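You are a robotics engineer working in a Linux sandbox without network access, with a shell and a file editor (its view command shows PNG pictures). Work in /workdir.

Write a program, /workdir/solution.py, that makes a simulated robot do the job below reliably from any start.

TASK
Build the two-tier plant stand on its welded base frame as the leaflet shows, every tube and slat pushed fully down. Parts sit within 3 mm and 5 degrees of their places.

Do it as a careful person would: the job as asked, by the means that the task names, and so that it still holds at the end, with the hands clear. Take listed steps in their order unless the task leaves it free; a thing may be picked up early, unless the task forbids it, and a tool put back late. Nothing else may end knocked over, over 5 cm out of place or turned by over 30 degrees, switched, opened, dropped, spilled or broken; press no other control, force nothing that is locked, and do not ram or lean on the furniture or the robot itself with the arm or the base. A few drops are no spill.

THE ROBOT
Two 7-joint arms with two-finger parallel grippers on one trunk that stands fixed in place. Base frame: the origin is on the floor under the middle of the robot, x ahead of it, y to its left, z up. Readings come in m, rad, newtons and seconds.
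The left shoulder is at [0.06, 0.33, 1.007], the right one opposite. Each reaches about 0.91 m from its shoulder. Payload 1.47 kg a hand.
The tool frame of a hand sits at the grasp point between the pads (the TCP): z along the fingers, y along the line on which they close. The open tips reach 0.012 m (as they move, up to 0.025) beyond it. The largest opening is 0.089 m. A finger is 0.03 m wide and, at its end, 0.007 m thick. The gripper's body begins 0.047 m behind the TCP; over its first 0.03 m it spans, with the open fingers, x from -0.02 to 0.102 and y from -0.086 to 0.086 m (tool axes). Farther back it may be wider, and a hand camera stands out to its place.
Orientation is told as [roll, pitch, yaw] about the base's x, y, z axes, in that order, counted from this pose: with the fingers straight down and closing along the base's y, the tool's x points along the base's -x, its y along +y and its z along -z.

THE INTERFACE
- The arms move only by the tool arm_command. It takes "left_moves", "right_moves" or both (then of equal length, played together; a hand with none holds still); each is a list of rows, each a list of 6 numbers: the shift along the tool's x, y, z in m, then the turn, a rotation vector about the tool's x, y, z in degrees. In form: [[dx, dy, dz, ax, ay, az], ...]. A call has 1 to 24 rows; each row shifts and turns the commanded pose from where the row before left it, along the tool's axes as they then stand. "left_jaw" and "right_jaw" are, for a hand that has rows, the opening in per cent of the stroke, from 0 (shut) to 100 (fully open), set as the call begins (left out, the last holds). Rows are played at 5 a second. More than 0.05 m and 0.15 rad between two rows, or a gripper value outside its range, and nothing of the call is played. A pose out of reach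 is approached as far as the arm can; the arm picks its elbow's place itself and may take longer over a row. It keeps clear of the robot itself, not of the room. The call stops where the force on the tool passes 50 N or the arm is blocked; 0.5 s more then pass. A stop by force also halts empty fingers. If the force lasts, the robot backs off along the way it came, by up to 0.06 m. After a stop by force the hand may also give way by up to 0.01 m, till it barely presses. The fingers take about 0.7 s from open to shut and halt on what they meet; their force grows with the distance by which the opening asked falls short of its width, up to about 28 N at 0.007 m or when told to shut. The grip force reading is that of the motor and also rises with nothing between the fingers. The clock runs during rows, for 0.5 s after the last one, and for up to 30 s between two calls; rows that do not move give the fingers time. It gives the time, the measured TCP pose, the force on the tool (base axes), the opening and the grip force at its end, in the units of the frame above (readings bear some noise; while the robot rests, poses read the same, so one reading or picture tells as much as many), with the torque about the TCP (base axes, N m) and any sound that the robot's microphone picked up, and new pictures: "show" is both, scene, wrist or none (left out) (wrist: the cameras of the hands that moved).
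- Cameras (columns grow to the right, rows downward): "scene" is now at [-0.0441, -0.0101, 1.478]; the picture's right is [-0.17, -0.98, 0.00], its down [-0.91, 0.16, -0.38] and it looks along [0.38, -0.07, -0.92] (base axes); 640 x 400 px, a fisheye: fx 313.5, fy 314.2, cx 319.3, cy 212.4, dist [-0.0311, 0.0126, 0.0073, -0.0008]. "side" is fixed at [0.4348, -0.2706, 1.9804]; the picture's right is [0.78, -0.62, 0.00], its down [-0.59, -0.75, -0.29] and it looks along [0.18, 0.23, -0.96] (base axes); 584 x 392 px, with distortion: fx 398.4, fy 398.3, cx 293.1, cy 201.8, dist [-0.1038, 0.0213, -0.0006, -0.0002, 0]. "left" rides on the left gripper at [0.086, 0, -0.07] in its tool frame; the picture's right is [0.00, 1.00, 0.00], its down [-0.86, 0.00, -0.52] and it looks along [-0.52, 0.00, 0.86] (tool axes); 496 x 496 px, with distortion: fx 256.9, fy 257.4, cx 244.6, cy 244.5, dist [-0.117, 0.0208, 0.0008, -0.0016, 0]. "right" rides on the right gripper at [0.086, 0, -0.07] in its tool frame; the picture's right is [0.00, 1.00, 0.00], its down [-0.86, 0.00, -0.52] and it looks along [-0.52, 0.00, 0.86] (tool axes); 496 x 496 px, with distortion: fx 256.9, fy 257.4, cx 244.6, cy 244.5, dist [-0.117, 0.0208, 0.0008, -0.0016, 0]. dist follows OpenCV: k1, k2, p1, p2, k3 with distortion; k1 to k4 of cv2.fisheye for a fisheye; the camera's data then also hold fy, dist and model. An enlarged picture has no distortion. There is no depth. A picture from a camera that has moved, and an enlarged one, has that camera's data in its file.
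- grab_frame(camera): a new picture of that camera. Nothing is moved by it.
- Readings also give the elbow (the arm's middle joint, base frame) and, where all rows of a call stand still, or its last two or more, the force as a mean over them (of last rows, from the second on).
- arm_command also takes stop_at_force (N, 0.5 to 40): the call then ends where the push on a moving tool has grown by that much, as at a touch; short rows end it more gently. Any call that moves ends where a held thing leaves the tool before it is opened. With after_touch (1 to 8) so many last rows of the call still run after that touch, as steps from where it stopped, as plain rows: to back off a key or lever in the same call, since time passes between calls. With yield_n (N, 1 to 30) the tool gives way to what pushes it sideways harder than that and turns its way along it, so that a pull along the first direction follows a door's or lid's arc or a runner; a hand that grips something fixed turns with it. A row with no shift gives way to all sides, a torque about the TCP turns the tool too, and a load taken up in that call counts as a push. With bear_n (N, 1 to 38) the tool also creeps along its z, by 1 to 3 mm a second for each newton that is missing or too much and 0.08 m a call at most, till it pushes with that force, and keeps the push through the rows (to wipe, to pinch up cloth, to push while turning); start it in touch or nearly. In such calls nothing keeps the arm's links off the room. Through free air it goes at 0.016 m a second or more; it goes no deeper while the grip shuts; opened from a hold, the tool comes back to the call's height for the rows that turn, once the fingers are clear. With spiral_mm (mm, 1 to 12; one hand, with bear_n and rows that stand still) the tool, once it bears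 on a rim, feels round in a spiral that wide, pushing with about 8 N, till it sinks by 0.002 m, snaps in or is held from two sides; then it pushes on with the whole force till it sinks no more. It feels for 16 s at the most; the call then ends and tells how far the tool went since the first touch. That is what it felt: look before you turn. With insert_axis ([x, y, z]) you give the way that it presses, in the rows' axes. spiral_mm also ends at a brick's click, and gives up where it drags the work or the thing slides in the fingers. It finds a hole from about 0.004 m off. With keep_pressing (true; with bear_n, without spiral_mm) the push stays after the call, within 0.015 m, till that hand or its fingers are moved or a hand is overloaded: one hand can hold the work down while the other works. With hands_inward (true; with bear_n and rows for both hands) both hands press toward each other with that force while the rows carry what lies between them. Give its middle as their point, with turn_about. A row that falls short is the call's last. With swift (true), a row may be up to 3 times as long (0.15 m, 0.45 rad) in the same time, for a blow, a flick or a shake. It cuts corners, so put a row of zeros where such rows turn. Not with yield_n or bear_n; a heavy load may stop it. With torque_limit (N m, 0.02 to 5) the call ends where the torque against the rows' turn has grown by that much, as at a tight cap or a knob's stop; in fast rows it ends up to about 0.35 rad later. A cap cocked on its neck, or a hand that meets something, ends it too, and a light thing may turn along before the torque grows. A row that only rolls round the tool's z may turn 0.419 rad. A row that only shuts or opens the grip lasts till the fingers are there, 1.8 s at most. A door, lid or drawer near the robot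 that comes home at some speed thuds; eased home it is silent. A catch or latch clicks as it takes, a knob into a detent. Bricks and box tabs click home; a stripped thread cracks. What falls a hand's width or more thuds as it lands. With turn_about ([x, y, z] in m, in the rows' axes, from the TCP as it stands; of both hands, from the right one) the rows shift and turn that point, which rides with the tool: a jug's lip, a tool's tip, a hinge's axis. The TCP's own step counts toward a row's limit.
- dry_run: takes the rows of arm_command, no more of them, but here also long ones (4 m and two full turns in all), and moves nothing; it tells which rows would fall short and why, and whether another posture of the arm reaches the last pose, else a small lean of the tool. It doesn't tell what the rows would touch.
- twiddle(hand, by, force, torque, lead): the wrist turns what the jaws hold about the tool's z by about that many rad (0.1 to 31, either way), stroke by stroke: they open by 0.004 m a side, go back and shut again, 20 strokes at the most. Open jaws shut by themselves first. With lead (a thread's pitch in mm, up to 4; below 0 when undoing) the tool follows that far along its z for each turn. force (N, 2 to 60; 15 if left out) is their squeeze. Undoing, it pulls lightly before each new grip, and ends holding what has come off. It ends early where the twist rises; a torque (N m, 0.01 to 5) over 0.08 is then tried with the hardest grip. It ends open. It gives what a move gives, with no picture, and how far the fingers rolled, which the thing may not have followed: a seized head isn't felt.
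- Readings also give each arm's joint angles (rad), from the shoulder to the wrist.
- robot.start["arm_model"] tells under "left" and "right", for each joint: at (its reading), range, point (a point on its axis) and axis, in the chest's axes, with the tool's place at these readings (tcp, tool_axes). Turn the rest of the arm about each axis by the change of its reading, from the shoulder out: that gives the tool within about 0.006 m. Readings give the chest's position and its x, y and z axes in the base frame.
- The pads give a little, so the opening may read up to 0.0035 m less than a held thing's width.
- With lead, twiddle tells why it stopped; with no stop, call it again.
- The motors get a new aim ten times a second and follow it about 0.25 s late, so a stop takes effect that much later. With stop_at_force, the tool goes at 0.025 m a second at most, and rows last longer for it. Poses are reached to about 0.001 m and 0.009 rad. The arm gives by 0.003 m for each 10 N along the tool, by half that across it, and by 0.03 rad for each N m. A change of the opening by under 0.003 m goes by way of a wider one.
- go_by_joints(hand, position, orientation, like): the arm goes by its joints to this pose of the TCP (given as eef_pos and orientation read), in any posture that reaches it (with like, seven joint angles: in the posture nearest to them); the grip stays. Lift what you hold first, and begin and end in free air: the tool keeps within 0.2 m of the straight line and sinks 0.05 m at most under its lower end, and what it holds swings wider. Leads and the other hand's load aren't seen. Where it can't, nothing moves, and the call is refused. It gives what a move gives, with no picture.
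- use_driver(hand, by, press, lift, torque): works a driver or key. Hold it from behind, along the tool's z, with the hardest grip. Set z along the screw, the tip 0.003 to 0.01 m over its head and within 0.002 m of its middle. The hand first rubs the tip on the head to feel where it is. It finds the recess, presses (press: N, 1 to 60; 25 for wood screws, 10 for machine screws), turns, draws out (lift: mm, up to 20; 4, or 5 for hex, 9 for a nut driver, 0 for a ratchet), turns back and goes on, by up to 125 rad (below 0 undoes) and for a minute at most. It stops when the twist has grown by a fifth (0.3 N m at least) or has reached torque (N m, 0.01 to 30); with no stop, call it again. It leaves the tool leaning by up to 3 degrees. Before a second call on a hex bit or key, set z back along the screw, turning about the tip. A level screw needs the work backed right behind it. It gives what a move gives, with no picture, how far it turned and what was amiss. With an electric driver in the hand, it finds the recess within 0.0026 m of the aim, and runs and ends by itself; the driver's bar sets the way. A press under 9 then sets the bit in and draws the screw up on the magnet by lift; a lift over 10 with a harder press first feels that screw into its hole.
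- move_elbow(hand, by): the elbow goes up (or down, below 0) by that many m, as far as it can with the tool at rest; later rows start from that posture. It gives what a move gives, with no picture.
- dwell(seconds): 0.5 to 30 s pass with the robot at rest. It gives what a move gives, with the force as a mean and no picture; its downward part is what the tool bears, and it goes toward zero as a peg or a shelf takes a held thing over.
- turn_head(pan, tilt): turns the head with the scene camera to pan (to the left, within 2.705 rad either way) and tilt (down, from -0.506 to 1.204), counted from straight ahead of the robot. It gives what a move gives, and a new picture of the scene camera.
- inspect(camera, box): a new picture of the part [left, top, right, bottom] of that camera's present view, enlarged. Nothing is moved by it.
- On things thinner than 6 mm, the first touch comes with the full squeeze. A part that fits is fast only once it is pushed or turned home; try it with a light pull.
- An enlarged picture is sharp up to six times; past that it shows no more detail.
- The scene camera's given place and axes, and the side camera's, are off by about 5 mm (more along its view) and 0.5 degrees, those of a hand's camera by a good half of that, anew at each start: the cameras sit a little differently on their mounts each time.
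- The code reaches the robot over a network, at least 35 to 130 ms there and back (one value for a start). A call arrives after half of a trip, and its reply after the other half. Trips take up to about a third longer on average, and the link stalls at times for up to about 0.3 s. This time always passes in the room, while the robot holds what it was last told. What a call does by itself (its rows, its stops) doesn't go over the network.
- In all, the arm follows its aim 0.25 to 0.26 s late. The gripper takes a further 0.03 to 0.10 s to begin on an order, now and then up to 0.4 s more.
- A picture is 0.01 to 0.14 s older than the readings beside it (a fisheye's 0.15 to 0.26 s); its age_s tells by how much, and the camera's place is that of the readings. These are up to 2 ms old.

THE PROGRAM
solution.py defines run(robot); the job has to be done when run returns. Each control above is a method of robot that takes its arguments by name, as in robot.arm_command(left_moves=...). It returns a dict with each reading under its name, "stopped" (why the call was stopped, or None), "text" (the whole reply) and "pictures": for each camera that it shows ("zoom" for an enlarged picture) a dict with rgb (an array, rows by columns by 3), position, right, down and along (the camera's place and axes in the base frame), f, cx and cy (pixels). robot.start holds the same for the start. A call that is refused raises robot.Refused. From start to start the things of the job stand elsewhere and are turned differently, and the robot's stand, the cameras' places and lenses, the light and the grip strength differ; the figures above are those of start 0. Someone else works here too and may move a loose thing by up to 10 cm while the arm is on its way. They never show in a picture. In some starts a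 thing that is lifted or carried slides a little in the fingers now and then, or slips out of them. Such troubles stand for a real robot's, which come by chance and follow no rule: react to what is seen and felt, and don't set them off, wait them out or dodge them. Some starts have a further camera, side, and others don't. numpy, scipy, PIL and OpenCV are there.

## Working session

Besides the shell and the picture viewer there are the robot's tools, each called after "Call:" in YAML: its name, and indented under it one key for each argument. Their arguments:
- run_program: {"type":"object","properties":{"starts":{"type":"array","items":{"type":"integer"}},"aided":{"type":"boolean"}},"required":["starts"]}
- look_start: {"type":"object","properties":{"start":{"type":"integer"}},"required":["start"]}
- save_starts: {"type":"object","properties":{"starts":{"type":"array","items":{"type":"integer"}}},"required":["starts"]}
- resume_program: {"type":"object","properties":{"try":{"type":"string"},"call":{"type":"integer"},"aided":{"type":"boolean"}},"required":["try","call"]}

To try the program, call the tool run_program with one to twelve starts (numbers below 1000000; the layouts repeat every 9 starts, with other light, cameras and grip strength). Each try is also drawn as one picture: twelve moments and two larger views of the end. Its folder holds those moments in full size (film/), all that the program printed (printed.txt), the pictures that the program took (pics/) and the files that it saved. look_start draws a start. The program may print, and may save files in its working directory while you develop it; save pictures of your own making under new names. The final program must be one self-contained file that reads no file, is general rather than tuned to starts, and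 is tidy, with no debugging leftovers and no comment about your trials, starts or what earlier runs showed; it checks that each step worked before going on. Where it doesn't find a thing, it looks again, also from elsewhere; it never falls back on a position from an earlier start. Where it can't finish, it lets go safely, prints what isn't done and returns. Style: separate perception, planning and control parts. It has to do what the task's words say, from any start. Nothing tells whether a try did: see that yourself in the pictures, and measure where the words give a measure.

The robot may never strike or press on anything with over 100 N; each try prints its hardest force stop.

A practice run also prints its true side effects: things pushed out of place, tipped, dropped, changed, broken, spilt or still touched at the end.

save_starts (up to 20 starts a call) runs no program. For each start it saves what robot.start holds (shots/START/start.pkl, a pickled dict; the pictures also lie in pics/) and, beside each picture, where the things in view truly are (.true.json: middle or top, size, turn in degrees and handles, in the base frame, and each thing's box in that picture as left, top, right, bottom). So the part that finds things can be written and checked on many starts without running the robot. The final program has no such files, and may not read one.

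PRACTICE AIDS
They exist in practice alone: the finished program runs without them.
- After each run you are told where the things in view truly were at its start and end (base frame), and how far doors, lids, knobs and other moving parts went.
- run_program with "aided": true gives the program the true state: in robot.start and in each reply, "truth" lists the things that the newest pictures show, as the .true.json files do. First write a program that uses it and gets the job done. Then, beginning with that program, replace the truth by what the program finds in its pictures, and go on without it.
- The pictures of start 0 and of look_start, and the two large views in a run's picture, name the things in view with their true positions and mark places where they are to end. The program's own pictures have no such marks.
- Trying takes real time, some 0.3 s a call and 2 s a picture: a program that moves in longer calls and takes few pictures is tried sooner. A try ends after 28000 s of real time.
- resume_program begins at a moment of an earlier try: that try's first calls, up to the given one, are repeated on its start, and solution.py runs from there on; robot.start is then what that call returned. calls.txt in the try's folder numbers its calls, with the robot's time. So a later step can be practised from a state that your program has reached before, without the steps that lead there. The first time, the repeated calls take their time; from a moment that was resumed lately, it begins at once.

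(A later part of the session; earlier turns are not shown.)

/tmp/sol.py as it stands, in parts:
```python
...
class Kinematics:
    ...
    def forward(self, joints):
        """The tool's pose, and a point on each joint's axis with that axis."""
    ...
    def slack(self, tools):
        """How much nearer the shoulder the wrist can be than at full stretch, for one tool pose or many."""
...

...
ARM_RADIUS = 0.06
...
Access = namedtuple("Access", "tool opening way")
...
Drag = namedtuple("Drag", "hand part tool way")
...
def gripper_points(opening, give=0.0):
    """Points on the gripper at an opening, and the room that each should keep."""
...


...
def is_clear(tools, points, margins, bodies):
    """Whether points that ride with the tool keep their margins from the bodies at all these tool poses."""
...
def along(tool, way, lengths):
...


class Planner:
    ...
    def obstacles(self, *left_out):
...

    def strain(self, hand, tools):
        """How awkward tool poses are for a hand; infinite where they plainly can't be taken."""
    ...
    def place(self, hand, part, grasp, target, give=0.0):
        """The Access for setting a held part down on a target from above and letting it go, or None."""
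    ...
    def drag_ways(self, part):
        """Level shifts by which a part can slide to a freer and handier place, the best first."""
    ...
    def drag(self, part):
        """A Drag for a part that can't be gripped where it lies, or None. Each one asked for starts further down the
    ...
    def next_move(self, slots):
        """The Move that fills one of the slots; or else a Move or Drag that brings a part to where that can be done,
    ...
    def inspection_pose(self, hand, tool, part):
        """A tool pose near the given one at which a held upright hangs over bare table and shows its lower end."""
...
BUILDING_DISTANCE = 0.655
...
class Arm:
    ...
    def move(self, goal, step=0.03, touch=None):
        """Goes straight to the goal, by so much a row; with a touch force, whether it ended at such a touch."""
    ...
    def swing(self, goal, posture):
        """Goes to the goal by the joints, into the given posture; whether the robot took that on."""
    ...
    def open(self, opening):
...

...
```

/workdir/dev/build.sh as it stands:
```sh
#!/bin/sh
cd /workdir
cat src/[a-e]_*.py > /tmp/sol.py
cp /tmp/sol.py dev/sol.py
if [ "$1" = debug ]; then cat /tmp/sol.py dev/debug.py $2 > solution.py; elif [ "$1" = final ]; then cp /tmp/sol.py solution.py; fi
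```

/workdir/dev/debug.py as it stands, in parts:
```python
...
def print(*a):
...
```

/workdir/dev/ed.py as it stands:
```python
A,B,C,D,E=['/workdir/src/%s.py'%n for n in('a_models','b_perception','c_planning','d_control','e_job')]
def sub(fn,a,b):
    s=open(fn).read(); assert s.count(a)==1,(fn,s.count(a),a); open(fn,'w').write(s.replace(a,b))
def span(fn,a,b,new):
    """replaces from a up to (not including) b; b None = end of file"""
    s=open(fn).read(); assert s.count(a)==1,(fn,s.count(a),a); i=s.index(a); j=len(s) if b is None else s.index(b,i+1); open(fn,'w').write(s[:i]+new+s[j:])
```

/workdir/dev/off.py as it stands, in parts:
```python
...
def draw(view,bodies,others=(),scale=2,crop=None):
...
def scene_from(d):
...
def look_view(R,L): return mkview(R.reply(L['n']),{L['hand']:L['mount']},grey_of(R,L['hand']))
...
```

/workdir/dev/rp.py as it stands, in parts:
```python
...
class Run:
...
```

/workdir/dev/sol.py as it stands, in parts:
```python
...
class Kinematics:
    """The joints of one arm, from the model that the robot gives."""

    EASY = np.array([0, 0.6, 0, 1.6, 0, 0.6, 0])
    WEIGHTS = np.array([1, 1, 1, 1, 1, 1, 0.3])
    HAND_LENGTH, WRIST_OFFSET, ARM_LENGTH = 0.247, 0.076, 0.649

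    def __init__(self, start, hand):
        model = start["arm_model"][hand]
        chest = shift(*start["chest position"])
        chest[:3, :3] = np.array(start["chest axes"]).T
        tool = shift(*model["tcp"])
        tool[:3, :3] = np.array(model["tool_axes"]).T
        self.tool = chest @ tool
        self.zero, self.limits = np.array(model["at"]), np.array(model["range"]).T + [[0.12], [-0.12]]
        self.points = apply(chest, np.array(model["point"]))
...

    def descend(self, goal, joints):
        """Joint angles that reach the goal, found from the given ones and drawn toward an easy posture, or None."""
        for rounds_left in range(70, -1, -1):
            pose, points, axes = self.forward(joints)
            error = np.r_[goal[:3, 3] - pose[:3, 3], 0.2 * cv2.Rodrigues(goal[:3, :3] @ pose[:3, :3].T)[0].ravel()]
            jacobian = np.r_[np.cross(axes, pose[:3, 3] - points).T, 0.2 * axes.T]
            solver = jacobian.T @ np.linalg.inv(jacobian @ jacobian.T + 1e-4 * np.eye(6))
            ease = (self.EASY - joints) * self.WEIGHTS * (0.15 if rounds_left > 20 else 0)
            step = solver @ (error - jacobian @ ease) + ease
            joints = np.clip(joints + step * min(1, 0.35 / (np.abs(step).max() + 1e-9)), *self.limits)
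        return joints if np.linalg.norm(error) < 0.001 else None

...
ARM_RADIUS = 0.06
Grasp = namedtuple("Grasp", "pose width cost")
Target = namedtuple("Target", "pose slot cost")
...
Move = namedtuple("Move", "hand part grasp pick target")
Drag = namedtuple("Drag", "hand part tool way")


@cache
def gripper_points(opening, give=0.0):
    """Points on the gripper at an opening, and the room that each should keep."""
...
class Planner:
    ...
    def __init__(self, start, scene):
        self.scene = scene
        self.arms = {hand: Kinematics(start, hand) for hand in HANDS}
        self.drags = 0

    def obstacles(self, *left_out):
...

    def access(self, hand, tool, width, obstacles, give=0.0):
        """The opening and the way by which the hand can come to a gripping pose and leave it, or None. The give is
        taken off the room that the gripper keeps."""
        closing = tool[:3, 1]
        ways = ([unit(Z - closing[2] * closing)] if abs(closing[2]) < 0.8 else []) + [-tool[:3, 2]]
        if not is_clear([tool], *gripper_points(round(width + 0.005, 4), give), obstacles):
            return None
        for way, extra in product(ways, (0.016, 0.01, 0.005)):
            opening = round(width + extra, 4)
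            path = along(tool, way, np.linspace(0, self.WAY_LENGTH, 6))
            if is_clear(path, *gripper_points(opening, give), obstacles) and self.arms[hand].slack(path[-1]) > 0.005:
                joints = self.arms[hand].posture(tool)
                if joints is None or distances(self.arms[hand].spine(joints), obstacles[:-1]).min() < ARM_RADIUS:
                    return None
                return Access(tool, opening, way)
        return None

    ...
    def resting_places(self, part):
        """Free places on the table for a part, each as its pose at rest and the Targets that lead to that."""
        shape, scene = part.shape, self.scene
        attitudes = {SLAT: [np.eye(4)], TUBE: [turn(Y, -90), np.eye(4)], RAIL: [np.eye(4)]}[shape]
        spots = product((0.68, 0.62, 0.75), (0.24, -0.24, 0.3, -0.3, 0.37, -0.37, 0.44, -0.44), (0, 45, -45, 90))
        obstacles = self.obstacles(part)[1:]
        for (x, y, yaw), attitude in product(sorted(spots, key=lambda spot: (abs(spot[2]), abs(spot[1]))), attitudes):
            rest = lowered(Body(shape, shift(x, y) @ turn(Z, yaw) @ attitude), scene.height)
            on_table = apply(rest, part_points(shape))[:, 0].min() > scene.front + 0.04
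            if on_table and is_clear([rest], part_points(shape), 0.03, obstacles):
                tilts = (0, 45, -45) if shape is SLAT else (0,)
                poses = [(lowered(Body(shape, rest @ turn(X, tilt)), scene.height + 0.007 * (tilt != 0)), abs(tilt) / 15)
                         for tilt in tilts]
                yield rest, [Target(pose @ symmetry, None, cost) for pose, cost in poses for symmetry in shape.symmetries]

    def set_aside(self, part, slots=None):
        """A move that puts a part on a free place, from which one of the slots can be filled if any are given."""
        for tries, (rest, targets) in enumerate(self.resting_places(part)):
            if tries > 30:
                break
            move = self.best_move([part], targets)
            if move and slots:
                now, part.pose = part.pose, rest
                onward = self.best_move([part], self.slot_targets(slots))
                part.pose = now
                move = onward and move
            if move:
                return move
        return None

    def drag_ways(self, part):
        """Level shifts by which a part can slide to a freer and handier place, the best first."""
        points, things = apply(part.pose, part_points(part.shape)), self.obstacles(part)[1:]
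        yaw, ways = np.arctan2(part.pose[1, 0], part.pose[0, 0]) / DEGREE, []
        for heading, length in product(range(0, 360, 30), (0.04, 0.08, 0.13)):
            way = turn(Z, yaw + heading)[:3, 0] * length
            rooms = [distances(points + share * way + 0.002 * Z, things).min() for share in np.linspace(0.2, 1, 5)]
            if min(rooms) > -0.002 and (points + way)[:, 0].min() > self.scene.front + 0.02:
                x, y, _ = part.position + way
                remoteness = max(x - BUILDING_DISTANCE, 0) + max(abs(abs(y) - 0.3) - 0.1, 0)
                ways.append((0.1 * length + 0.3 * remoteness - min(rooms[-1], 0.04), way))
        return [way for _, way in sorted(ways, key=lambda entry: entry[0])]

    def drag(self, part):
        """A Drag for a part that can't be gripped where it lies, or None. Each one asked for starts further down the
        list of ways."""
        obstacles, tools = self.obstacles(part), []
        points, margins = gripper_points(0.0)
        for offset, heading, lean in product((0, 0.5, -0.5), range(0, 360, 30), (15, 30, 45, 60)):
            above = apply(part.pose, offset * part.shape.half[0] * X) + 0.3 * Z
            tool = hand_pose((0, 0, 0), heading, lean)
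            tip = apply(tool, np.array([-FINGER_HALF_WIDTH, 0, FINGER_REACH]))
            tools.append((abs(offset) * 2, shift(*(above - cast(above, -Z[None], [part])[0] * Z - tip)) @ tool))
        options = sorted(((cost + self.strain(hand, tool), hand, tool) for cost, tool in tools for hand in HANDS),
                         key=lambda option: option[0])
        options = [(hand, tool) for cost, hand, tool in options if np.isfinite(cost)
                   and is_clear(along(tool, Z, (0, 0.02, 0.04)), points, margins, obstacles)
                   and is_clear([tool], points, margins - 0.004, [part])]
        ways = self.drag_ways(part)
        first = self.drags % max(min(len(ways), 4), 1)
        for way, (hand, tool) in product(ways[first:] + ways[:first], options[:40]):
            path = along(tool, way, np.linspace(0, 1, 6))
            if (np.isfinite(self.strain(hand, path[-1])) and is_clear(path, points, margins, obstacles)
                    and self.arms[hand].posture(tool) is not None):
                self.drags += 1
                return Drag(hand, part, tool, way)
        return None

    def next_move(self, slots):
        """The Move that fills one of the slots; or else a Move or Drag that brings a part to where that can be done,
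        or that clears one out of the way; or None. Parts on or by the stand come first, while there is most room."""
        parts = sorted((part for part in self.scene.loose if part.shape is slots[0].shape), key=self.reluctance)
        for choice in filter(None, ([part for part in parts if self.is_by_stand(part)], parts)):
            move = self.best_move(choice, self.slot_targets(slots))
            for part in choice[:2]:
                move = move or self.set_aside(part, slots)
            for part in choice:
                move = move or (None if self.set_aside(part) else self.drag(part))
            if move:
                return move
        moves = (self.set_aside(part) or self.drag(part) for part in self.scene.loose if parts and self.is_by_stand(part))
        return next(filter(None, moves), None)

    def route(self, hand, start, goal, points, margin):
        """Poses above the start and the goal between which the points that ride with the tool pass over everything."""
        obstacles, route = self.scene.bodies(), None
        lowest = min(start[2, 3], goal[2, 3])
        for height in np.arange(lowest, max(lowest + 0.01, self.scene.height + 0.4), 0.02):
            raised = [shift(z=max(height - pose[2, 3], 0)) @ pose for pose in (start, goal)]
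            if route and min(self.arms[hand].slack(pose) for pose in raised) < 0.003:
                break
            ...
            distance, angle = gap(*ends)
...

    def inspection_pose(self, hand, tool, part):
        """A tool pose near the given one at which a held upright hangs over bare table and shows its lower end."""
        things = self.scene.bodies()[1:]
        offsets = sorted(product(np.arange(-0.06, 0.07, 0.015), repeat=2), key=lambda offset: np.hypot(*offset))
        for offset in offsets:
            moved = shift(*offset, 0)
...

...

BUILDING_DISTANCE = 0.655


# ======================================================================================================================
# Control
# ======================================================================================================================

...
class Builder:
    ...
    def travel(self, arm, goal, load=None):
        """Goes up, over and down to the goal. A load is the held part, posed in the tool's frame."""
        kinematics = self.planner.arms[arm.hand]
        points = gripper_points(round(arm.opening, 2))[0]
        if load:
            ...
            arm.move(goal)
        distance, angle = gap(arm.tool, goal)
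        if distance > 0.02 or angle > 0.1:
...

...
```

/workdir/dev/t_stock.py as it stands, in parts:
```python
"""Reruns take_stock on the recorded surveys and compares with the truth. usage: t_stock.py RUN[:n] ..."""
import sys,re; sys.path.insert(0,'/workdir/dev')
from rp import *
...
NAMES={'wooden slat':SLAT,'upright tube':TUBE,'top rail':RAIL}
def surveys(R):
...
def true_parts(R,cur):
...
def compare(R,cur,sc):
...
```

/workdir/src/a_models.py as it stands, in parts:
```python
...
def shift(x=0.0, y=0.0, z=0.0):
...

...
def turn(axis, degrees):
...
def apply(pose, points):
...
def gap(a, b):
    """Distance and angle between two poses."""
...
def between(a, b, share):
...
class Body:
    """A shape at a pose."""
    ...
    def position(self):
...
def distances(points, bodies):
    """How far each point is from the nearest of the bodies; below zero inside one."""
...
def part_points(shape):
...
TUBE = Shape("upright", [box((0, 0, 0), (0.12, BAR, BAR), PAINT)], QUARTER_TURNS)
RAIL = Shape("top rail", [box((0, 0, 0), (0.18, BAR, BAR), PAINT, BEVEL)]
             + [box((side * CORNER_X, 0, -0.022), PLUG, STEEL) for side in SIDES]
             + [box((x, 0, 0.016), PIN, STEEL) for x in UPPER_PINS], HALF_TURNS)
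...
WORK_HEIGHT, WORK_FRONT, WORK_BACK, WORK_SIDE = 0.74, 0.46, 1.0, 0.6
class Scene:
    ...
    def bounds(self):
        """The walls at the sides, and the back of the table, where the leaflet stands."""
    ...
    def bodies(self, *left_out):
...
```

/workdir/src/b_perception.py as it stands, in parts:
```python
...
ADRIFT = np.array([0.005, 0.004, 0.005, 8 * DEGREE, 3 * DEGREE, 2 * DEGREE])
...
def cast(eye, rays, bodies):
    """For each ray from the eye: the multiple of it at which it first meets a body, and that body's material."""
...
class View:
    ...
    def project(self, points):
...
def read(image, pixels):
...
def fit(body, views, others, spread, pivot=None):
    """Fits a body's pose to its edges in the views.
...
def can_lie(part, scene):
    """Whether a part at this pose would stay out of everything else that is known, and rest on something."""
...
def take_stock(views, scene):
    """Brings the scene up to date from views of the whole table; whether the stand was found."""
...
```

```bash
cd /workdir; cat > /tmp/e.py <<'E'
import sys; sys.path.insert(0,'/workdir/dev')
from ed import *
span(C,"    def descend(self, goal, joints):","Grasp = namedtuple",'''    def step(self, goal, joints, drift=np.zeros(7)):
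        """The change of the joints toward the goal that is nearest to the drift, and the error that it starts from."""
        pose, points, axes = self.forward(joints)
        error = np.r_[goal[:3, 3] - pose[:3, 3], 0.2 * cv2.Rodrigues(goal[:3, :3] @ pose[:3, :3].T)[0].ravel()]
        jacobian = np.r_[np.cross(axes, pose[:3, 3] - points).T, 0.2 * axes.T]
        change = jacobian.T @ np.linalg.solve(jacobian @ jacobian.T + 1e-4 * np.eye(6), error - jacobian @ drift)
        return change + drift, np.linalg.norm(error)

    def descend(self, goal, joints):
        """Joint angles that reach the goal, found from the given ones and drawn toward an easy posture, or None."""
        for rounds_left in range(70, -1, -1):
            change, error = self.step(goal, joints, (self.EASY - joints) * self.WEIGHTS * 0.15 * (rounds_left > 20))
            joints = np.clip(joints + change * min(1, 0.35 / (np.abs(change).max() + 1e-9)), *self.limits)
        return joints if error < 0.001 else None

    def posture(self, goal):
        """An easy posture for the goal that keeps the arm off the walls, or None."""
        if self.slack(goal) < 0.003:
            return None
        for wrist in ((0, 0.6, 0), (0, 0.6, 2.4), (0, 0.6, -2.4), (1.4, 1, 0), (-1.4, 1, 0), (0, -0.8, 0)):
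            joints = self.descend(goal, np.r_[self.EASY[:4], wrist])
            if joints is not None and np.abs(joints - self.EASY)[[0, 2]].max() < 1.5 and self.has_room(joints, []):
                return joints
        return None

    def can_follow(self, joints, poses, bodies):
        """Whether straight moves through the poses keep the arm smoothly within its range and clear of the bodies.
        In such moves the robot turns its joints as little as it can."""
        for start, goal in zip(poses, poses[1:]):
            distance, angle = gap(start, goal)
            for share in np.linspace(0, 1, 2 + int(max(distance / 0.01, angle / 0.04)))[1:]:
                change, error = self.step(between(start, goal, share), joints)
                joints = joints + change
                if (error > 0.02 or np.abs(change).max() > 0.35 or (np.clip(joints, *self.limits) != joints).any()
                        or not self.has_room(joints, bodies)):
                    return False
        return True

    def has_room(self, joints, bodies):
        """Whether the arm, from the elbow to the wrist, keeps off the walls and the bodies."""
        points = self.forward(joints)[1]
        spine = np.r_[np.linspace(points[3], points[4], 8), np.linspace(points[4], points[6], 3)]
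        return ((np.abs(spine[:, 1]) < WORK_SIDE - np.linspace(self.ELBOW_ROOM, self.WRIST_ROOM, len(spine))).all()
                and distances(spine, bodies).min() > self.WRIST_ROOM)


class Relief:
    """The height that a thing must keep over each place of the table to stay a margin away from everything."""

    CELL, CORNER, SIZE = 0.005, np.array([0.0, -0.8]), np.array([260, 320])

    def __init__(self, scene, margin):
        tops = maximum_filter(self.tops(scene.bodies()), 2 * round(margin / self.CELL) + 1)
        self.heights = np.maximum(tops + margin, self.tops([scene.bounds()]))

    def tops(self, bodies):
        places = self.CORNER + np.indices(self.SIZE).reshape(2, -1).T * self.CELL
        eye = np.array([0.7, 0, 1000])
        depth = cast(eye, np.c_[places, np.zeros(len(places))] - eye, bodies)[0]
        return eye[2] * (1 - np.minimum(depth, 1)).reshape(self.SIZE)

    def shortfall(self, points):
        """How much higher the points would have to be."""
        index = np.clip(np.rint((points[..., :2] - self.CORNER) / self.CELL).astype(int), 0, self.SIZE - 1)
        return (self.heights[index[..., 0], index[..., 1]] - points[..., 2]).max()


''')
sub(C,"    HAND_LENGTH, WRIST_OFFSET, ARM_LENGTH = 0.247, 0.076, 0.649\n","    HAND_LENGTH, WRIST_OFFSET, ARM_LENGTH = 0.247, 0.076, 0.649\n    ELBOW_ROOM, WRIST_ROOM = 0.15, 0.06\n")
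sub(C,'Drag = namedtuple("Drag", "hand part tool way")\n','Drag = namedtuple("Drag", "hand part tool way")\nLeg = namedtuple("Leg", "goal posture")\n\nBUILDING_DISTANCE = 0.655\n')
sub(C,"\n\nBUILDING_DISTANCE = 0.655\n\n\n@cache","\n\nBUILDING_DISTANCE = 0.655  # of the frame's middle from the robot\n\n\n@cache")
s=open(C).read(); i=s.rindex("\n\nBUILDING_DISTANCE = 0.655"); open(C,'w').write(s[:i]+"\n\n")
sub(C,'''                joints = self.arms[hand].posture(tool)
                if joints is None or distances(self.arms[hand].spine(joints), obstacles[:-1]).min() < ARM_RADIUS:
                    return None
                return Access(tool, opening, way)
''','''                return Access(tool, opening, way) if self.can_take(hand, tool) else None
''')
sub(C,'''    def access(self, hand''','''    def can_take(self, hand, tool):
        """Whether the arm has a posture for the tool pose that touches nothing."""
        joints = self.arms[hand].posture(tool)
        return joints is not None and self.arms[hand].has_room(joints, self.scene.bodies())

    def access(self, hand''')
sub(C,"RAIL: [np.eye(4)]}[shape]","RAIL: [turn(X, a) for a in (0, 90, -90)]}[shape]")
sub(C,"            if tries > 30:","            if tries > 60:")
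span(C,"    def drag_ways(self, part):","    def drag(self, part):",'''    def drag_ways(self, part):
        """Straight shifts by which a part can slide toward open table within easy reach, the best first."""
        scene, cell, things = self.scene, 0.01, self.obstacles(part)[1:]
        points = apply(shift(z=0.002) @ part.pose, part_points(part.shape))
        steps = [np.arange(round((low - now) / cell), round((high - now) / cell))
                 for low, high, now in zip((scene.front, -WORK_SIDE), (WORK_BACK, WORK_SIDE), part.position)]
        shifts = np.stack(np.meshgrid(*steps, [0], indexing="ij"), -1)[:, :, 0] * cell
        sample = np.random.default_rng(0).permutation(points)[:80]
        room = np.min([distances((shifts + point).reshape(-1, 3), things) for point in sample], 0).reshape(shifts.shape[:2])
        headroom = distances((shifts + part.position + 0.06 * Z).reshape(-1, 3), things).reshape(room.shape)
        x, y = (shifts + part.position)[..., 0], np.abs((shifts + part.position)[..., 1])
        on_table = shifts[..., 0] + points[:, 0].min() > scene.front + 0.02
        handy = on_table & (room > 0.025) & (headroom > 0.06) & (x < BUILDING_DISTANCE + 0.02) & (y < 0.42)
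        toll = 1 + np.interp(room, [-0.002, 0, 0.015], [20, 1, 0]) + 20 * ~on_table + np.maximum(x - 0.8, 0) * 50
        to_go, diagonal = np.where(handy, 0, 1e6), -np.hypot(*np.indices((3, 3)) - 1)
        for _ in range(120):
            to_go = np.minimum(to_go, grey_erosion(to_go, structure=diagonal, mode="nearest") + toll)
        ways = []
        for heading, length in product(range(0, 360, 15), (0.03, 0.06, 0.09, 0.13, 0.18)):
            way = turn(Z, heading)[:3, 0] * length
            end = np.unravel_index(np.linalg.norm(shifts - way, axis=-1).argmin(), room.shape)
            path = np.vstack([points + share * way for share in np.linspace(0, 1, 2 + int(length / 0.01))[1:]])
            if on_table[end] and distances(path, things).min() > -0.002:
                ways.append((to_go[end] + 10 * length - 100 * min(room[end], 0.04), way))
        return [way for _, way in sorted(ways, key=lambda entry: entry[0])]

''')
sub(C,'''        """A Drag for a part that can't be gripped where it lies, or None. Each one asked for starts further down the
        list of ways."""''','''        """A Drag for a part that can't be gripped where it lies, or None."""''')
span(C,"        ways = self.drag_ways(part)\n","    def next_move(",'''        for way, (hand, tool) in product(self.drag_ways(part), options[:60]):
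            path = along(tool, way, np.linspace(0, 1, 2 + int(np.linalg.norm(way) / 0.015)))
            if (np.isfinite(self.strain(hand, path[-1])) and is_clear(path[::-1], points, margins, obstacles)
                    and self.can_take(hand, tool) and self.can_take(hand, path[-1])):
                return Drag(hand, part, tool, way)
        return None

''')
sub(C,"        self.drags = 0\n","")
span(C,"    def route(self, hand","    def inspection_pose(",'''    def arch(self, hand, start, goal, points, margin, bends=()):
        """The poses above the start, at a bend if one helps, and above the goal, between which the points that ride
        with the tool pass over everything. A low and short way is taken, away from the table's edge."""
        relief, shares = Relief(self.scene, margin), np.linspace(0, 1, 40)
        turned = np.array([points @ between(start, goal, share)[:3, :3].T for share in shares])
        ends, floor, options = np.array([start[:2, 3], goal[:2, 3]]), min(start[2, 3], goal[2, 3]), []
        for bend in [ends.mean(0), *bends]:
            lengths = np.linalg.norm(ends - bend, axis=1) + 1e-6
            bend_share = lengths[0] / lengths.sum()
            line = np.array([np.interp(shares, [0, bend_share, 1], values) for values in zip(ends[0], bend, ends[1])]).T
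            height = max(relief.shortfall(turned + np.c_[line, np.zeros(len(line))][:, None]), floor)
            exposure = np.maximum(self.scene.front + 0.14 - line[:, 0], 0).mean()
            options.append((4 * height + lengths.sum() + 2 * exposure + 0.01 * bool(options), height, bend, bend_share))
        best = min(options, key=lambda option: option[0])
        _, needed, bend, bend_share = best
        for height in np.linspace(min(needed, max(floor, self.scene.height + 0.4)), floor, 16):
            poses = [shift(z=max(height - pose[2, 3], 0)) @ pose for pose in (start, goal)]
            if min(self.arms[hand].slack(pose) for pose in poses) > 0.003:
                break
        if best is not options[0]:
            poses.insert(1, between(*poses, bend_share))
            poses[1][:2, 3] = bend
        return poses

    def route(self, hand, joints, start, goal, opening, load=None):
        """The Legs that lead up, over and down to the goal. An empty hand swings over into an easy posture; a load,
        posed in the tool's frame, is carried in straight moves where the arm can make them."""
        arm, points, bends = self.arms[hand], gripper_points(round(opening, 2))[0], []
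        posture = arm.posture(goal)
        if load:
            points = np.r_[points[points[:, 2] > -0.15][::2], apply(load.pose, part_points(load.shape))]
            bends = np.array(list(product(np.arange(0.58, 0.76, 0.025), np.arange(-0.36, 0.37, 0.04))))
        if load or posture is None or np.abs(posture - joints).max() < 0.5:
            for choice in (bends, []):
                poses = self.arch(hand, start, goal, points, 0.015, choice) + [goal]
                if arm.can_follow(joints, [start] + poses, self.scene.bodies()):
                    return [Leg(pose, None) for pose in poses]
        up, over = self.arch(hand, start, goal, points, 0.06)
        return [Leg(up, None), Leg(over, posture), Leg(goal, None)]

''')
sub(C,"key=lambda offset: np.hypot(*offset))","\n                         key=lambda offset: np.hypot(*offset) + max(self.scene.front + 0.1 - part.position[0] - offset[0], 0))")
sub(C,"repeat=2), \n","repeat=2),\n")
span(E,"        kinematics = self.planner.arms[arm.hand]\n","        distance, angle = gap(arm.tool, goal)",'''        for leg in self.planner.route(arm.hand, arm.joints, arm.tool, goal, arm.opening, load):
            distance, angle = gap(arm.tool, leg.goal)
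            if (distance > 0.003 or angle > 0.02) if leg.posture is None else not arm.swing(*leg):
                arm.move(leg.goal)
''')
E
python /tmp/e.py; cat /tmp/s1.txt /tmp/s2.txt
```

```text
010_start2 99 True 13s ['slat e2 tilt30']
010_start2 134 True 18s ['slat e2 tilt30']
010_start2 189 True 30s ['MISSED slat [0.672, 0.008, 0.778] -90.0 28']
010_start2 223 True 37s ['slat e2 tilt28', 'slat e0 tilt87']
010_start2 260 True 31s ['MISSED slat [0.672, 0.008, 0.778] -90.0 28', 'slat e1 tilt90']
010_start2 315 True 5s ['MISSED slat [0.672, 0.009, 0.778] -90.0 28', 'slat e1 tilt90', 'GHOST slat [0.68 0.17 0.76]']
010_start2 371 True 13s ['slat e1 tilt28', 'slat e1 tilt90']
010_start1 74 True 5s []
010_start1 129 True 12s ['slat e1 tilt5']
010_start1 208 True 10s ['upright e1 tilt90']
010_start1 234 True 25s ['upright e1 tilt90']
010_start1 259 True 26s ['upright e1 tilt90', 'MISSED upright [0.645, -0.174, 0.808] -90.0 24']
010_start1 285 True 29s ['upright e1 tilt90', 'upright e1 tilt24']
010_start1 311 True 8s ['upright e1 tilt90', 'upright e1 tilt24']
010_start1 337 True 23s ['MISSED upright [0.62, -0.134, 0.75] -100.0 90', 'upright e1 tilt24']
```

```bash
sleep 560; cat /tmp/s1.txt /tmp/s2.txt | tail -n +8 | cut -c5-200
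```

```text
start2 425 True 33s ['MISSED slat [0.672, 0.009, 0.778] -90.0 28', 'slat e1 tilt90']
start0 121 True 17s ['slat e1 tilt20']
start0 248 True 6s []
start0 327 True 9s ['top rail e1 tilt85']
start0 353 True 16s ['top rail e2 tilt86']
start0 394 True 8s ['top rail e1 tilt85']
start0 420 True 8s ['top rail e1 tilt85']
start0 446 True 8s ['top rail e1 tilt85']
start0 472 True 9s ['top rail e1 tilt85']
start0 498 True 10s ['top rail e1 tilt85']
start0 524 True 8s ['top rail e1 tilt86']
start0 550 True 8s ['top rail e1 tilt90']
start3 66 True 5s []
start3 214 True 15s ['upright e0 tilt90']
start3 249 True 27s []
start3 291 True 27s []
start6 90 True 8s []
start6 147 True 17s ['slat e1 tilt35']
start6 254 True 17s []
start6 354 True 33s ['MISSED top rail [0.7, -0.141, 0.768] -76.0 0']
start6 453 True 7s []
start6 488 True 6s []
start6 528 True 5s []
start1 74 True 5s []
start1 129 True 12s ['slat e1 tilt5']
start1 208 True 10s ['upright e1 tilt90']
start1 234 True 25s ['upright e1 tilt90']
start1 259 True 26s ['upright e1 tilt90', 'MISSED upright [0.645, -0.174, 0.808] -90.0 24']
start1 285 True 29s ['upright e1 tilt90', 'upright e1 tilt24']
start1 311 True 8s ['upright e1 tilt90', 'upright e1 tilt24']
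start1 337 True 23s ['MISSED upright [0.62, -0.134, 0.75] -100.0 90', 'upright e1 tilt24']
start1 397 True 26s ['MISSED upright [0.62, -0.134, 0.75] -100.0 90', 'MISSED upright [0.652, -0.13, 0.781] -90.0 69', 'upright e2 tilt29', 'top rail e1 tilt4']
start1 463 True 26s ['upright e1 tilt90']
start1 565 True 27s ['upright e1 tilt90']
start1 591 True 24s ['upright e1 tilt90']
start1 617 True 28s ['upright e1 tilt90']
start1 643 True 28s ['upright e6 tilt90']
start1 669 True 8s ['upright e1 tilt90']
start4 72 True 5s []
start4 150 True 6s []
start4 185 True 8s []
start4 219 True 14s []
start4 274 True 14s ['upright e1 tilt109']
start4 299 True 8s ['upright e0 tilt90']
start4 325 True 10s ['upright e1 tilt90']
start4 351 True 7s ['upright e1 tilt90']
start4 376 True 10s ['upright e1 tilt90']
start4 401 True 7s ['upright e1 tilt90']
start4 427 True 29s ['upright e1 tilt90', 'MISSED upright [0.669, -0.175, 0.809] -96.0 12']
start4 453 True 29s ['upright e1 tilt90', 'MISSED upright [0.669, -0.175, 0.809] -96.0 12']
start4 477 True 7s ['upright e1 tilt90', 'upright e2 tilt12']
start5 73 True 10s []
start5 175 True 7s ['upright e1 tilt93']
start5 210 True 12s ['upright e1 tilt93']
start5 267 True 13s ['upright e1 tilt93', 'upright e1 tilt59']
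start5 369 True 7s []
start5 395 True 26s []
start5 513 True 6s []
start5 577 True 3s []
start7 90 True 6s []
start7 167 True 25s []
start7 247 True 27s []
start7 280 True 26s ['MISSED upright [0.534, 0.011, 0.75] 174.0 90']
start7 375 True 26s []
```

```bash
cd /workdir; dev/build.sh; cat > dev/t_miss.py <<'E'
"""Why a part was missed: candidates tried, and the best fit near its true place. usage: RUN:n ..."""
import sys; sys.path.insert(0,'/workdir/dev')
from t_stock import *
def near_truth(t,views,sc):
    sh=NAMES[t['name']]; best=None; c=t['centre']; tilt=t.get('tilt',0)
    if sh is TUBE: G=[shift(*c)@turn(Z,y)@turn(Y,tilt-90)@turn(X,r) for y in range(0,360,15) for r in ((0,30,60) if tilt<80 else (0,))]
    else: G=[shift(*c)@turn(Z,t['yaw']+(90 if sh is RAIL else 0))@turn(ax,s*tilt)@shift(z=0.006*(sh is RAIL)) for ax in (X,Y) for s in (1,-1)]
    if sh is TUBE:
        ps=[(fit(Body(sh,g),views[::2],sc.bodies(),ADRIFT/2,g),g) for g in G[::(3 if tilt<80 else 1)]]; g0=max(ps,key=lambda p:p[0].support)[0].pose
        G=[g0@turn(X,r) for r in range(0,90,15)]
    fs=[fit(Body(sh,g),views,sc.bodies(),ADRIFT/2,g) for g in G]
    return max(fs,key=lambda f:f.quality)
if __name__=='__main__':
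  for a in sys.argv[1:]:
    name,n=a.split(':'); R=Run(name); cur,S=[s for s in surveys(R) if s[1]['n']==int(n)][0]
    sc=scene_from(cur[-1]['scene']); views=[look_view(R,L) for L in cur]; log=[]
    bm,idf=sol.best_match,sol.identify
    def b2(*a): r=bm(*a); log.append([a[0].name,r[0],r[1]]); return r
    def i2(sh,p,lv,*a): r=idf(sh,p,lv,*a); log[-1]+= [lv,r,can_lie(Body(sh,r.pose),sc)]; return r
    sol.best_match,sol.identify=b2,i2; take_stock(views,sc); sol.best_match,sol.identify=bm,idf
    print('==',a)
    for l in log:
        if len(l)>3: print('  ',l[0],'L' if l[3] else 'F',(l[1][:3,3]*1000).round(),(l[1][:3,0]*10).round(),'s%.2f'%l[2],'->',(l[4].pose[:3,3]*1000).round(),'q%.2f m%.2f n%d'%l[4][1:4],l[5])
    for m in compare(R,cur,sc):
        if 'MISSED' in m:
            t=[t for t in true_parts(R,cur) if str(t['centre']) in m][0]; f=near_truth(t,views,sc); B=Body(NAMES[t['name']],f.pose)
            print(m,'| near truth',(f.pose[:3,3]*1000).round(),(f.pose[:3,0]*10).round(),'q%.2f m%.2f n%d'%f[1:4],can_lie(B,sc))
            ims=[]
            for v in views:
                c=(v.project(f.pose[:3,3])*2).astype(int)
                im=np.pad(draw(v,[B],sc.bodies(),2),((900,900),(900,900),(0,0))); c=np.clip(c,-500,1500)+900; ims.append(im[c[1]-170:c[1]+170,c[0]-190:c[0]+190])
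            cv2.imwrite('/tmp/miss_%s_%s.png'%(name,n),np.vstack([np.hstack(ims[i:i+4]) for i in (0,4)])[...,::-1])
E
export OMP_NUM_THREADS=1 OPENBLAS_NUM_THREADS=1
(python dev/t_miss.py 010_start2:189 010_start2:260 010_start6:354 010_start7:280 > /tmp/s1.txt 2>&1 &) ; python dev/t_miss.py 010_start1:259 010_start1:337  010_start4:427 > /tmp/s2.txt 2>&1; sleep 20; cat /tmp/s1.txt /tmp/s2.txt | sed 's/  */ /g; s/\.\]/]/g; s/\. / /g'
```

```text
== 010_start1:259
 upright L [ 650 -143 752] [10 -0 0] s0.81 -> [ 652 -140 751] q0.67 m0.18 n193 True
 upright L [ 636 -117 748] [-10 1 0] s0.69 -> [ 643 -139 751] q0.07 m0.61 n88 True
 upright L [750 46 748] [ 1 10 0] s0.51 -> [742 42 750] q0.68 m0.15 n31 False
 upright L [870 584 752] [-10 1 0] s0.41 -> [862 595 750] q0.00 m0.23 n7 True
 upright L [749 -72 748] [ 1 10 0] s0.46 -> [740 -71 748] q0.19 m0.70 n38 False
 upright F [ 649 -138 763] [-10 2 2] s0.88 -> [ 652 -140 751] q0.70 m0.17 n193 True
 upright F [ 641 -176 799] [ 2 0 10] s0.90 -> [ 645 -174 808] q0.79 m0.14 n163 False
 upright F [ 628 -135 745] [-9 5 1] s0.77 -> [ 630 -131 752] q0.11 m0.77 n12 False
 upright F [ 667 -131 733] [-9 5 -0] s0.77 -> [ 667 -131 733] q0.00 m0.00 n0 False
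 upright F [ 612 -145 728] [-5 9 -1] s0.65 -> [ 612 -145 728] q0.00 m0.00 n0 False
MISSED upright [0.645, -0.174, 0.808] -90.0 24 | near truth [ 645 -174 808] [4 1 9] q0.82 m0.12 n135 False
== 010_start1:337
 upright L [ 612 -135 752] [-10 3 0] s0.90 -> [ 621 -134 751] q0.49 m0.23 n155 True
 upright L [587 585 752] [-10 1 0] s0.54 -> [596 591 750] q0.00 m0.47 n7 True
 upright L [749 46 748] [ 1 10 0] s0.48 -> [749 46 750] q0.00 m0.00 n0 False
 upright L [885 585 752] [-10 0 0] s0.45 -> [883 595 750] q0.00 m0.21 n9 True
 upright L [703 585 752] [-10 1 0] s0.35 -> [703 585 750] q0.00 m0.78 n0 True
 upright F [ 621 -141 753] [-9 2 3] s0.95 -> [ 620 -142 746] q0.55 m0.36 n59 False
 upright F [ 632 -131 897] [ 1 -0 -10] s0.74 -> [ 626 -127 894] q0.40 m0.52 n39 False
 upright F [ 603 -156 727] [-10 0 1] s0.83 -> [ 603 -156 727] q0.00 m0.00 n0 False
 upright F [624 -11 846] [ 1 10 -0] s0.66 -> [626 -11 856] q0.21 m0.69 n97 False
 upright F [ 620 -124 774] [-9 5 2] s0.71 -> [ 624 -130 762] q0.48 m0.46 n76 False
MISSED upright [0.62, -0.134, 0.75] -100.0 90 | near truth [ 621 -137 750] [10 -1 -0] q0.61 m0.29 n146 True
== 010_start4:427
 upright L [833 -40 752] [ 3 10 0] s1.00 -> [830 -44 750] q0.90 m0.05 n362 True
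 upright L [ 655 -107 748] [10 -0 0] s0.53 -> [ 655 -107 750] q0.00 m0.00 n0 True
 upright L [708 130 748] [-10 1 0] s0.45 -> [708 130 750] q0.00 m0.00 n0 False
 upright L [754 50 748] [ 1 10 0] s0.53 -> [752 52 750] q0.23 m0.72 n54 False
 upright L [914 584 752] [-10 1 0] s0.38 -> [902 596 750] q0.00 m0.30 n6 True
 upright L [706 585 748] [-10 1 0] s0.36 -> [706 585 750] q0.00 m0.69 n0 True
 upright F [ 672 -171 828] [ -1 2 -10] s0.90 -> [ 671 -178 829] q0.30 m0.55 n88 False
 upright F [637 -99 732] [-10 0 -0] s0.73 -> [637 -99 732] q0.00 m0.00 n0 False
 upright F [730 42 792] [ 0 10 0] s0.60 -> [728 45 778] q0.35 m0.15 n61 False
 upright F [589 9 912] [ 1 0 -10] s0.57 -> [583 10 911] q0.25 m0.59 n53 False
 upright F [615 557 790] [-2 6 -8] s0.56 -> [616 564 795] q0.80 m0.04 n71 False
MISSED upright [0.669, -0.175, 0.809] -96.0 12 | near truth [ 669 -176 808] [ 2 -0 10] q0.89 m0.09 n183 False
```

```bash
sleep 45; cat /tmp/s1.txt | sed 's/  */ /g; s/\.\]/]/g; s/\. / /g'; ls /tmp/miss*
```

```text
== 010_start2:189
 slat L [684 240 753] [10 0 0] s1.00 -> [682 239 748] q0.99 m0.00 n706 True
 slat L [669 -6 753] [ 0 10 0] s0.63 -> [663 9 764] q0.49 m0.44 n281 False
 slat F [676 23 793] [-1 10 -1] s1.00 -> [673 9 778] q0.47 m0.27 n441 True
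 slat F [685 -6 826] [-0 10 -1] s0.85 -> [679 10 798] q0.50 m0.47 n291 False
 slat F [668 7 776] [-0 10 -1] s0.88 -> [672 9 778] q0.52 m0.25 n452 True
 slat F [671 -9 725] [-0 10 0] s0.71 -> [661 0 762] q0.27 m0.65 n177 False
 slat F [668 -10 760] [-0 10 -1] s0.71 -> [673 9 778] q0.47 m0.27 n441 True
MISSED slat [0.672, 0.008, 0.778] -90.0 28 | near truth [673 9 778] [ 0 -10 0] q0.45 m0.28 n434 True
== 010_start2:260
 slat L [669 176 753] [-10 1 0] s0.98 -> [678 175 755] q0.73 m0.04 n546 True
 slat L [664 -7 753] [-0 10 0] s0.67 -> [663 8 764] q0.50 m0.45 n297 False
 slat F [672 16 789] [ 0 10 0] s1.00 -> [672 9 778] q0.52 m0.28 n486 True
 slat F [673 176 758] [-10 1 1] s0.97 -> [678 175 755] q0.74 m0.04 n543 True
 slat F [674 12 803] [-0 10 -0] s0.95 -> [672 9 778] q0.51 m0.29 n478 True
 slat F [680 -14 819] [-0 10 -0] s0.82 -> [678 -26 817] q0.25 m0.35 n118 False
 slat F [667 13 766] [-0 10 0] s0.83 -> [672 9 778] q0.51 m0.29 n481 True
MISSED slat [0.672, 0.008, 0.778] -90.0 28 | near truth [672 9 778] [ 0 -10 -0] q0.50 m0.29 n474 True
== 010_start6:354
 top rail L [649 121 748] [10 -0 0] s0.68 -> [653 97 773] q0.07 m0.77 n19 False
 top rail L [ 673 -125 748] [-10 1 0] s0.67 -> [ 672 -147 775] q0.10 m0.82 n51 False
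 top rail L [ 648 -158 752] [10 1 0] s0.69 -> [ 636 -155 772] q0.17 m0.79 n61 True
 top rail L [ 770 -108 748] [-5 8 0] s0.36 -> [ 756 -106 749] q0.19 m0.67 n32 False
 top rail L [905 581 752] [-10 1 0] s0.38 -> [904 583 774] q0.00 m0.29 n7 False
 top rail F [ 708 -131 785] [10 1 -2] s0.97 -> [ 698 -131 793] q0.39 m0.58 n178 False
 top rail F [672 114 738] [-10 1 1] s0.75 -> [672 114 738] q0.00 m0.00 n0 False
 top rail F [ 678 -124 741] [-10 2 -2] s0.72 -> [ 680 -126 746] q0.22 m0.61 n50 False
 top rail F [ 697 -139 728] [9 4 1] s0.70 -> [ 697 -139 728] q0.00 m0.00 n0 False
 top rail F [ 648 -156 753] [10 -0 1] s0.62 -> [ 643 -161 752] q0.20 m0.56 n89 False
MISSED top rail [0.7, -0.141, 0.768] -76.0 0 | near truth [ 700 -141 773] [10 2 -0] q0.85 m0.07 n311 True
== 010_start7:280
 upright L [660 120 749] [-10 1 0] s0.54 -> [660 120 751] q0.00 m0.00 n0 False
 upright L [ 636 -116 749] [-10 1 0] s0.48 -> [ 636 -116 751] q0.00 m0.00 n0 False
 upright L [531 -34 749] [ 1 10 0] s0.43 -> [529 -22 751] q0.10 m0.53 n131 True
 upright L [753 55 749] [ 1 10 0] s0.43 -> [745 45 751] q0.30 m0.13 n58 False
 upright L [935 586 753] [10 -1 0] s0.42 -> [929 596 751] q0.00 m0.35 n5 True
 upright F [848 552 793] [-2 6 -8] s0.61 -> [845 559 799] q0.77 m0.05 n74 False
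 upright F [828 532 817] [-2 6 -8] s0.55 -> [827 538 825] q0.67 m0.09 n76 False
 upright F [895 553 793] [-2 6 -8] s0.61 -> [894 558 800] q0.77 m0.05 n74 False
 upright F [597 552 795] [ 2 6 -8] s0.64 -> [598 558 800] q0.62 m0.07 n42 False
 upright F [537 25 736] [-1 3 -9] s0.54 -> [531 19 734] q0.21 m0.71 n43 False
MISSED upright [0.534, 0.011, 0.75] 174.0 90 | near truth [534 10 751] [ 2 10 0] q0.98 m0.00 n261 True
/tmp/miss_010_start1_259.png
/tmp/miss_010_start1_337.png
/tmp/miss_010_start2_189.png
/tmp/miss_010_start2_260.png
/tmp/miss_010_start4_427.png
/tmp/miss_010_start6_354.png
/tmp/miss_010_start7_280.png
```

View /tmp/miss_010_start1_337.png

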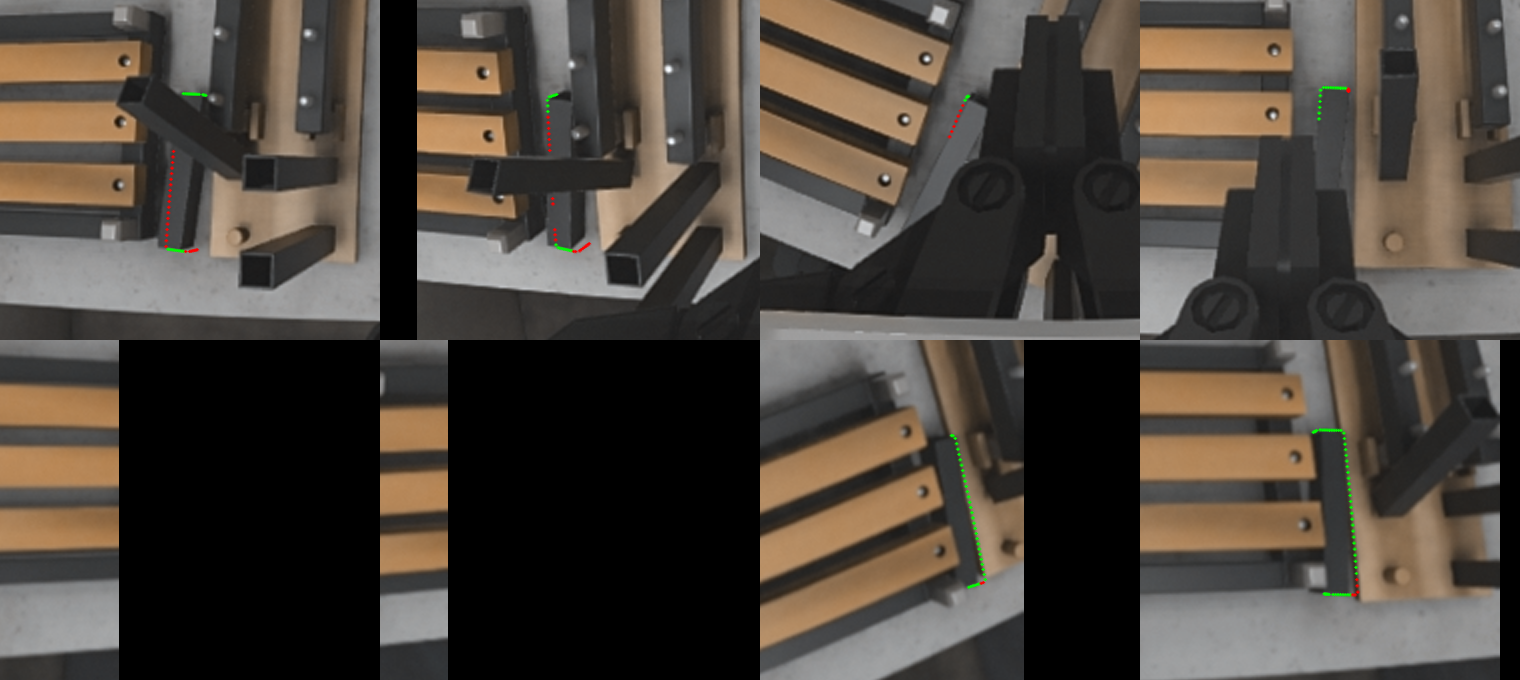

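```bash
cd /tmp; python -c "
import cv2,numpy as np
cv2.imwrite('/tmp/m.png',np.vstack([cv2.imread('/tmp/miss_010_start2_189.png'),cv2.imread('/tmp/miss_010_start7_280.png')]))"
```

```text
(no output)
```

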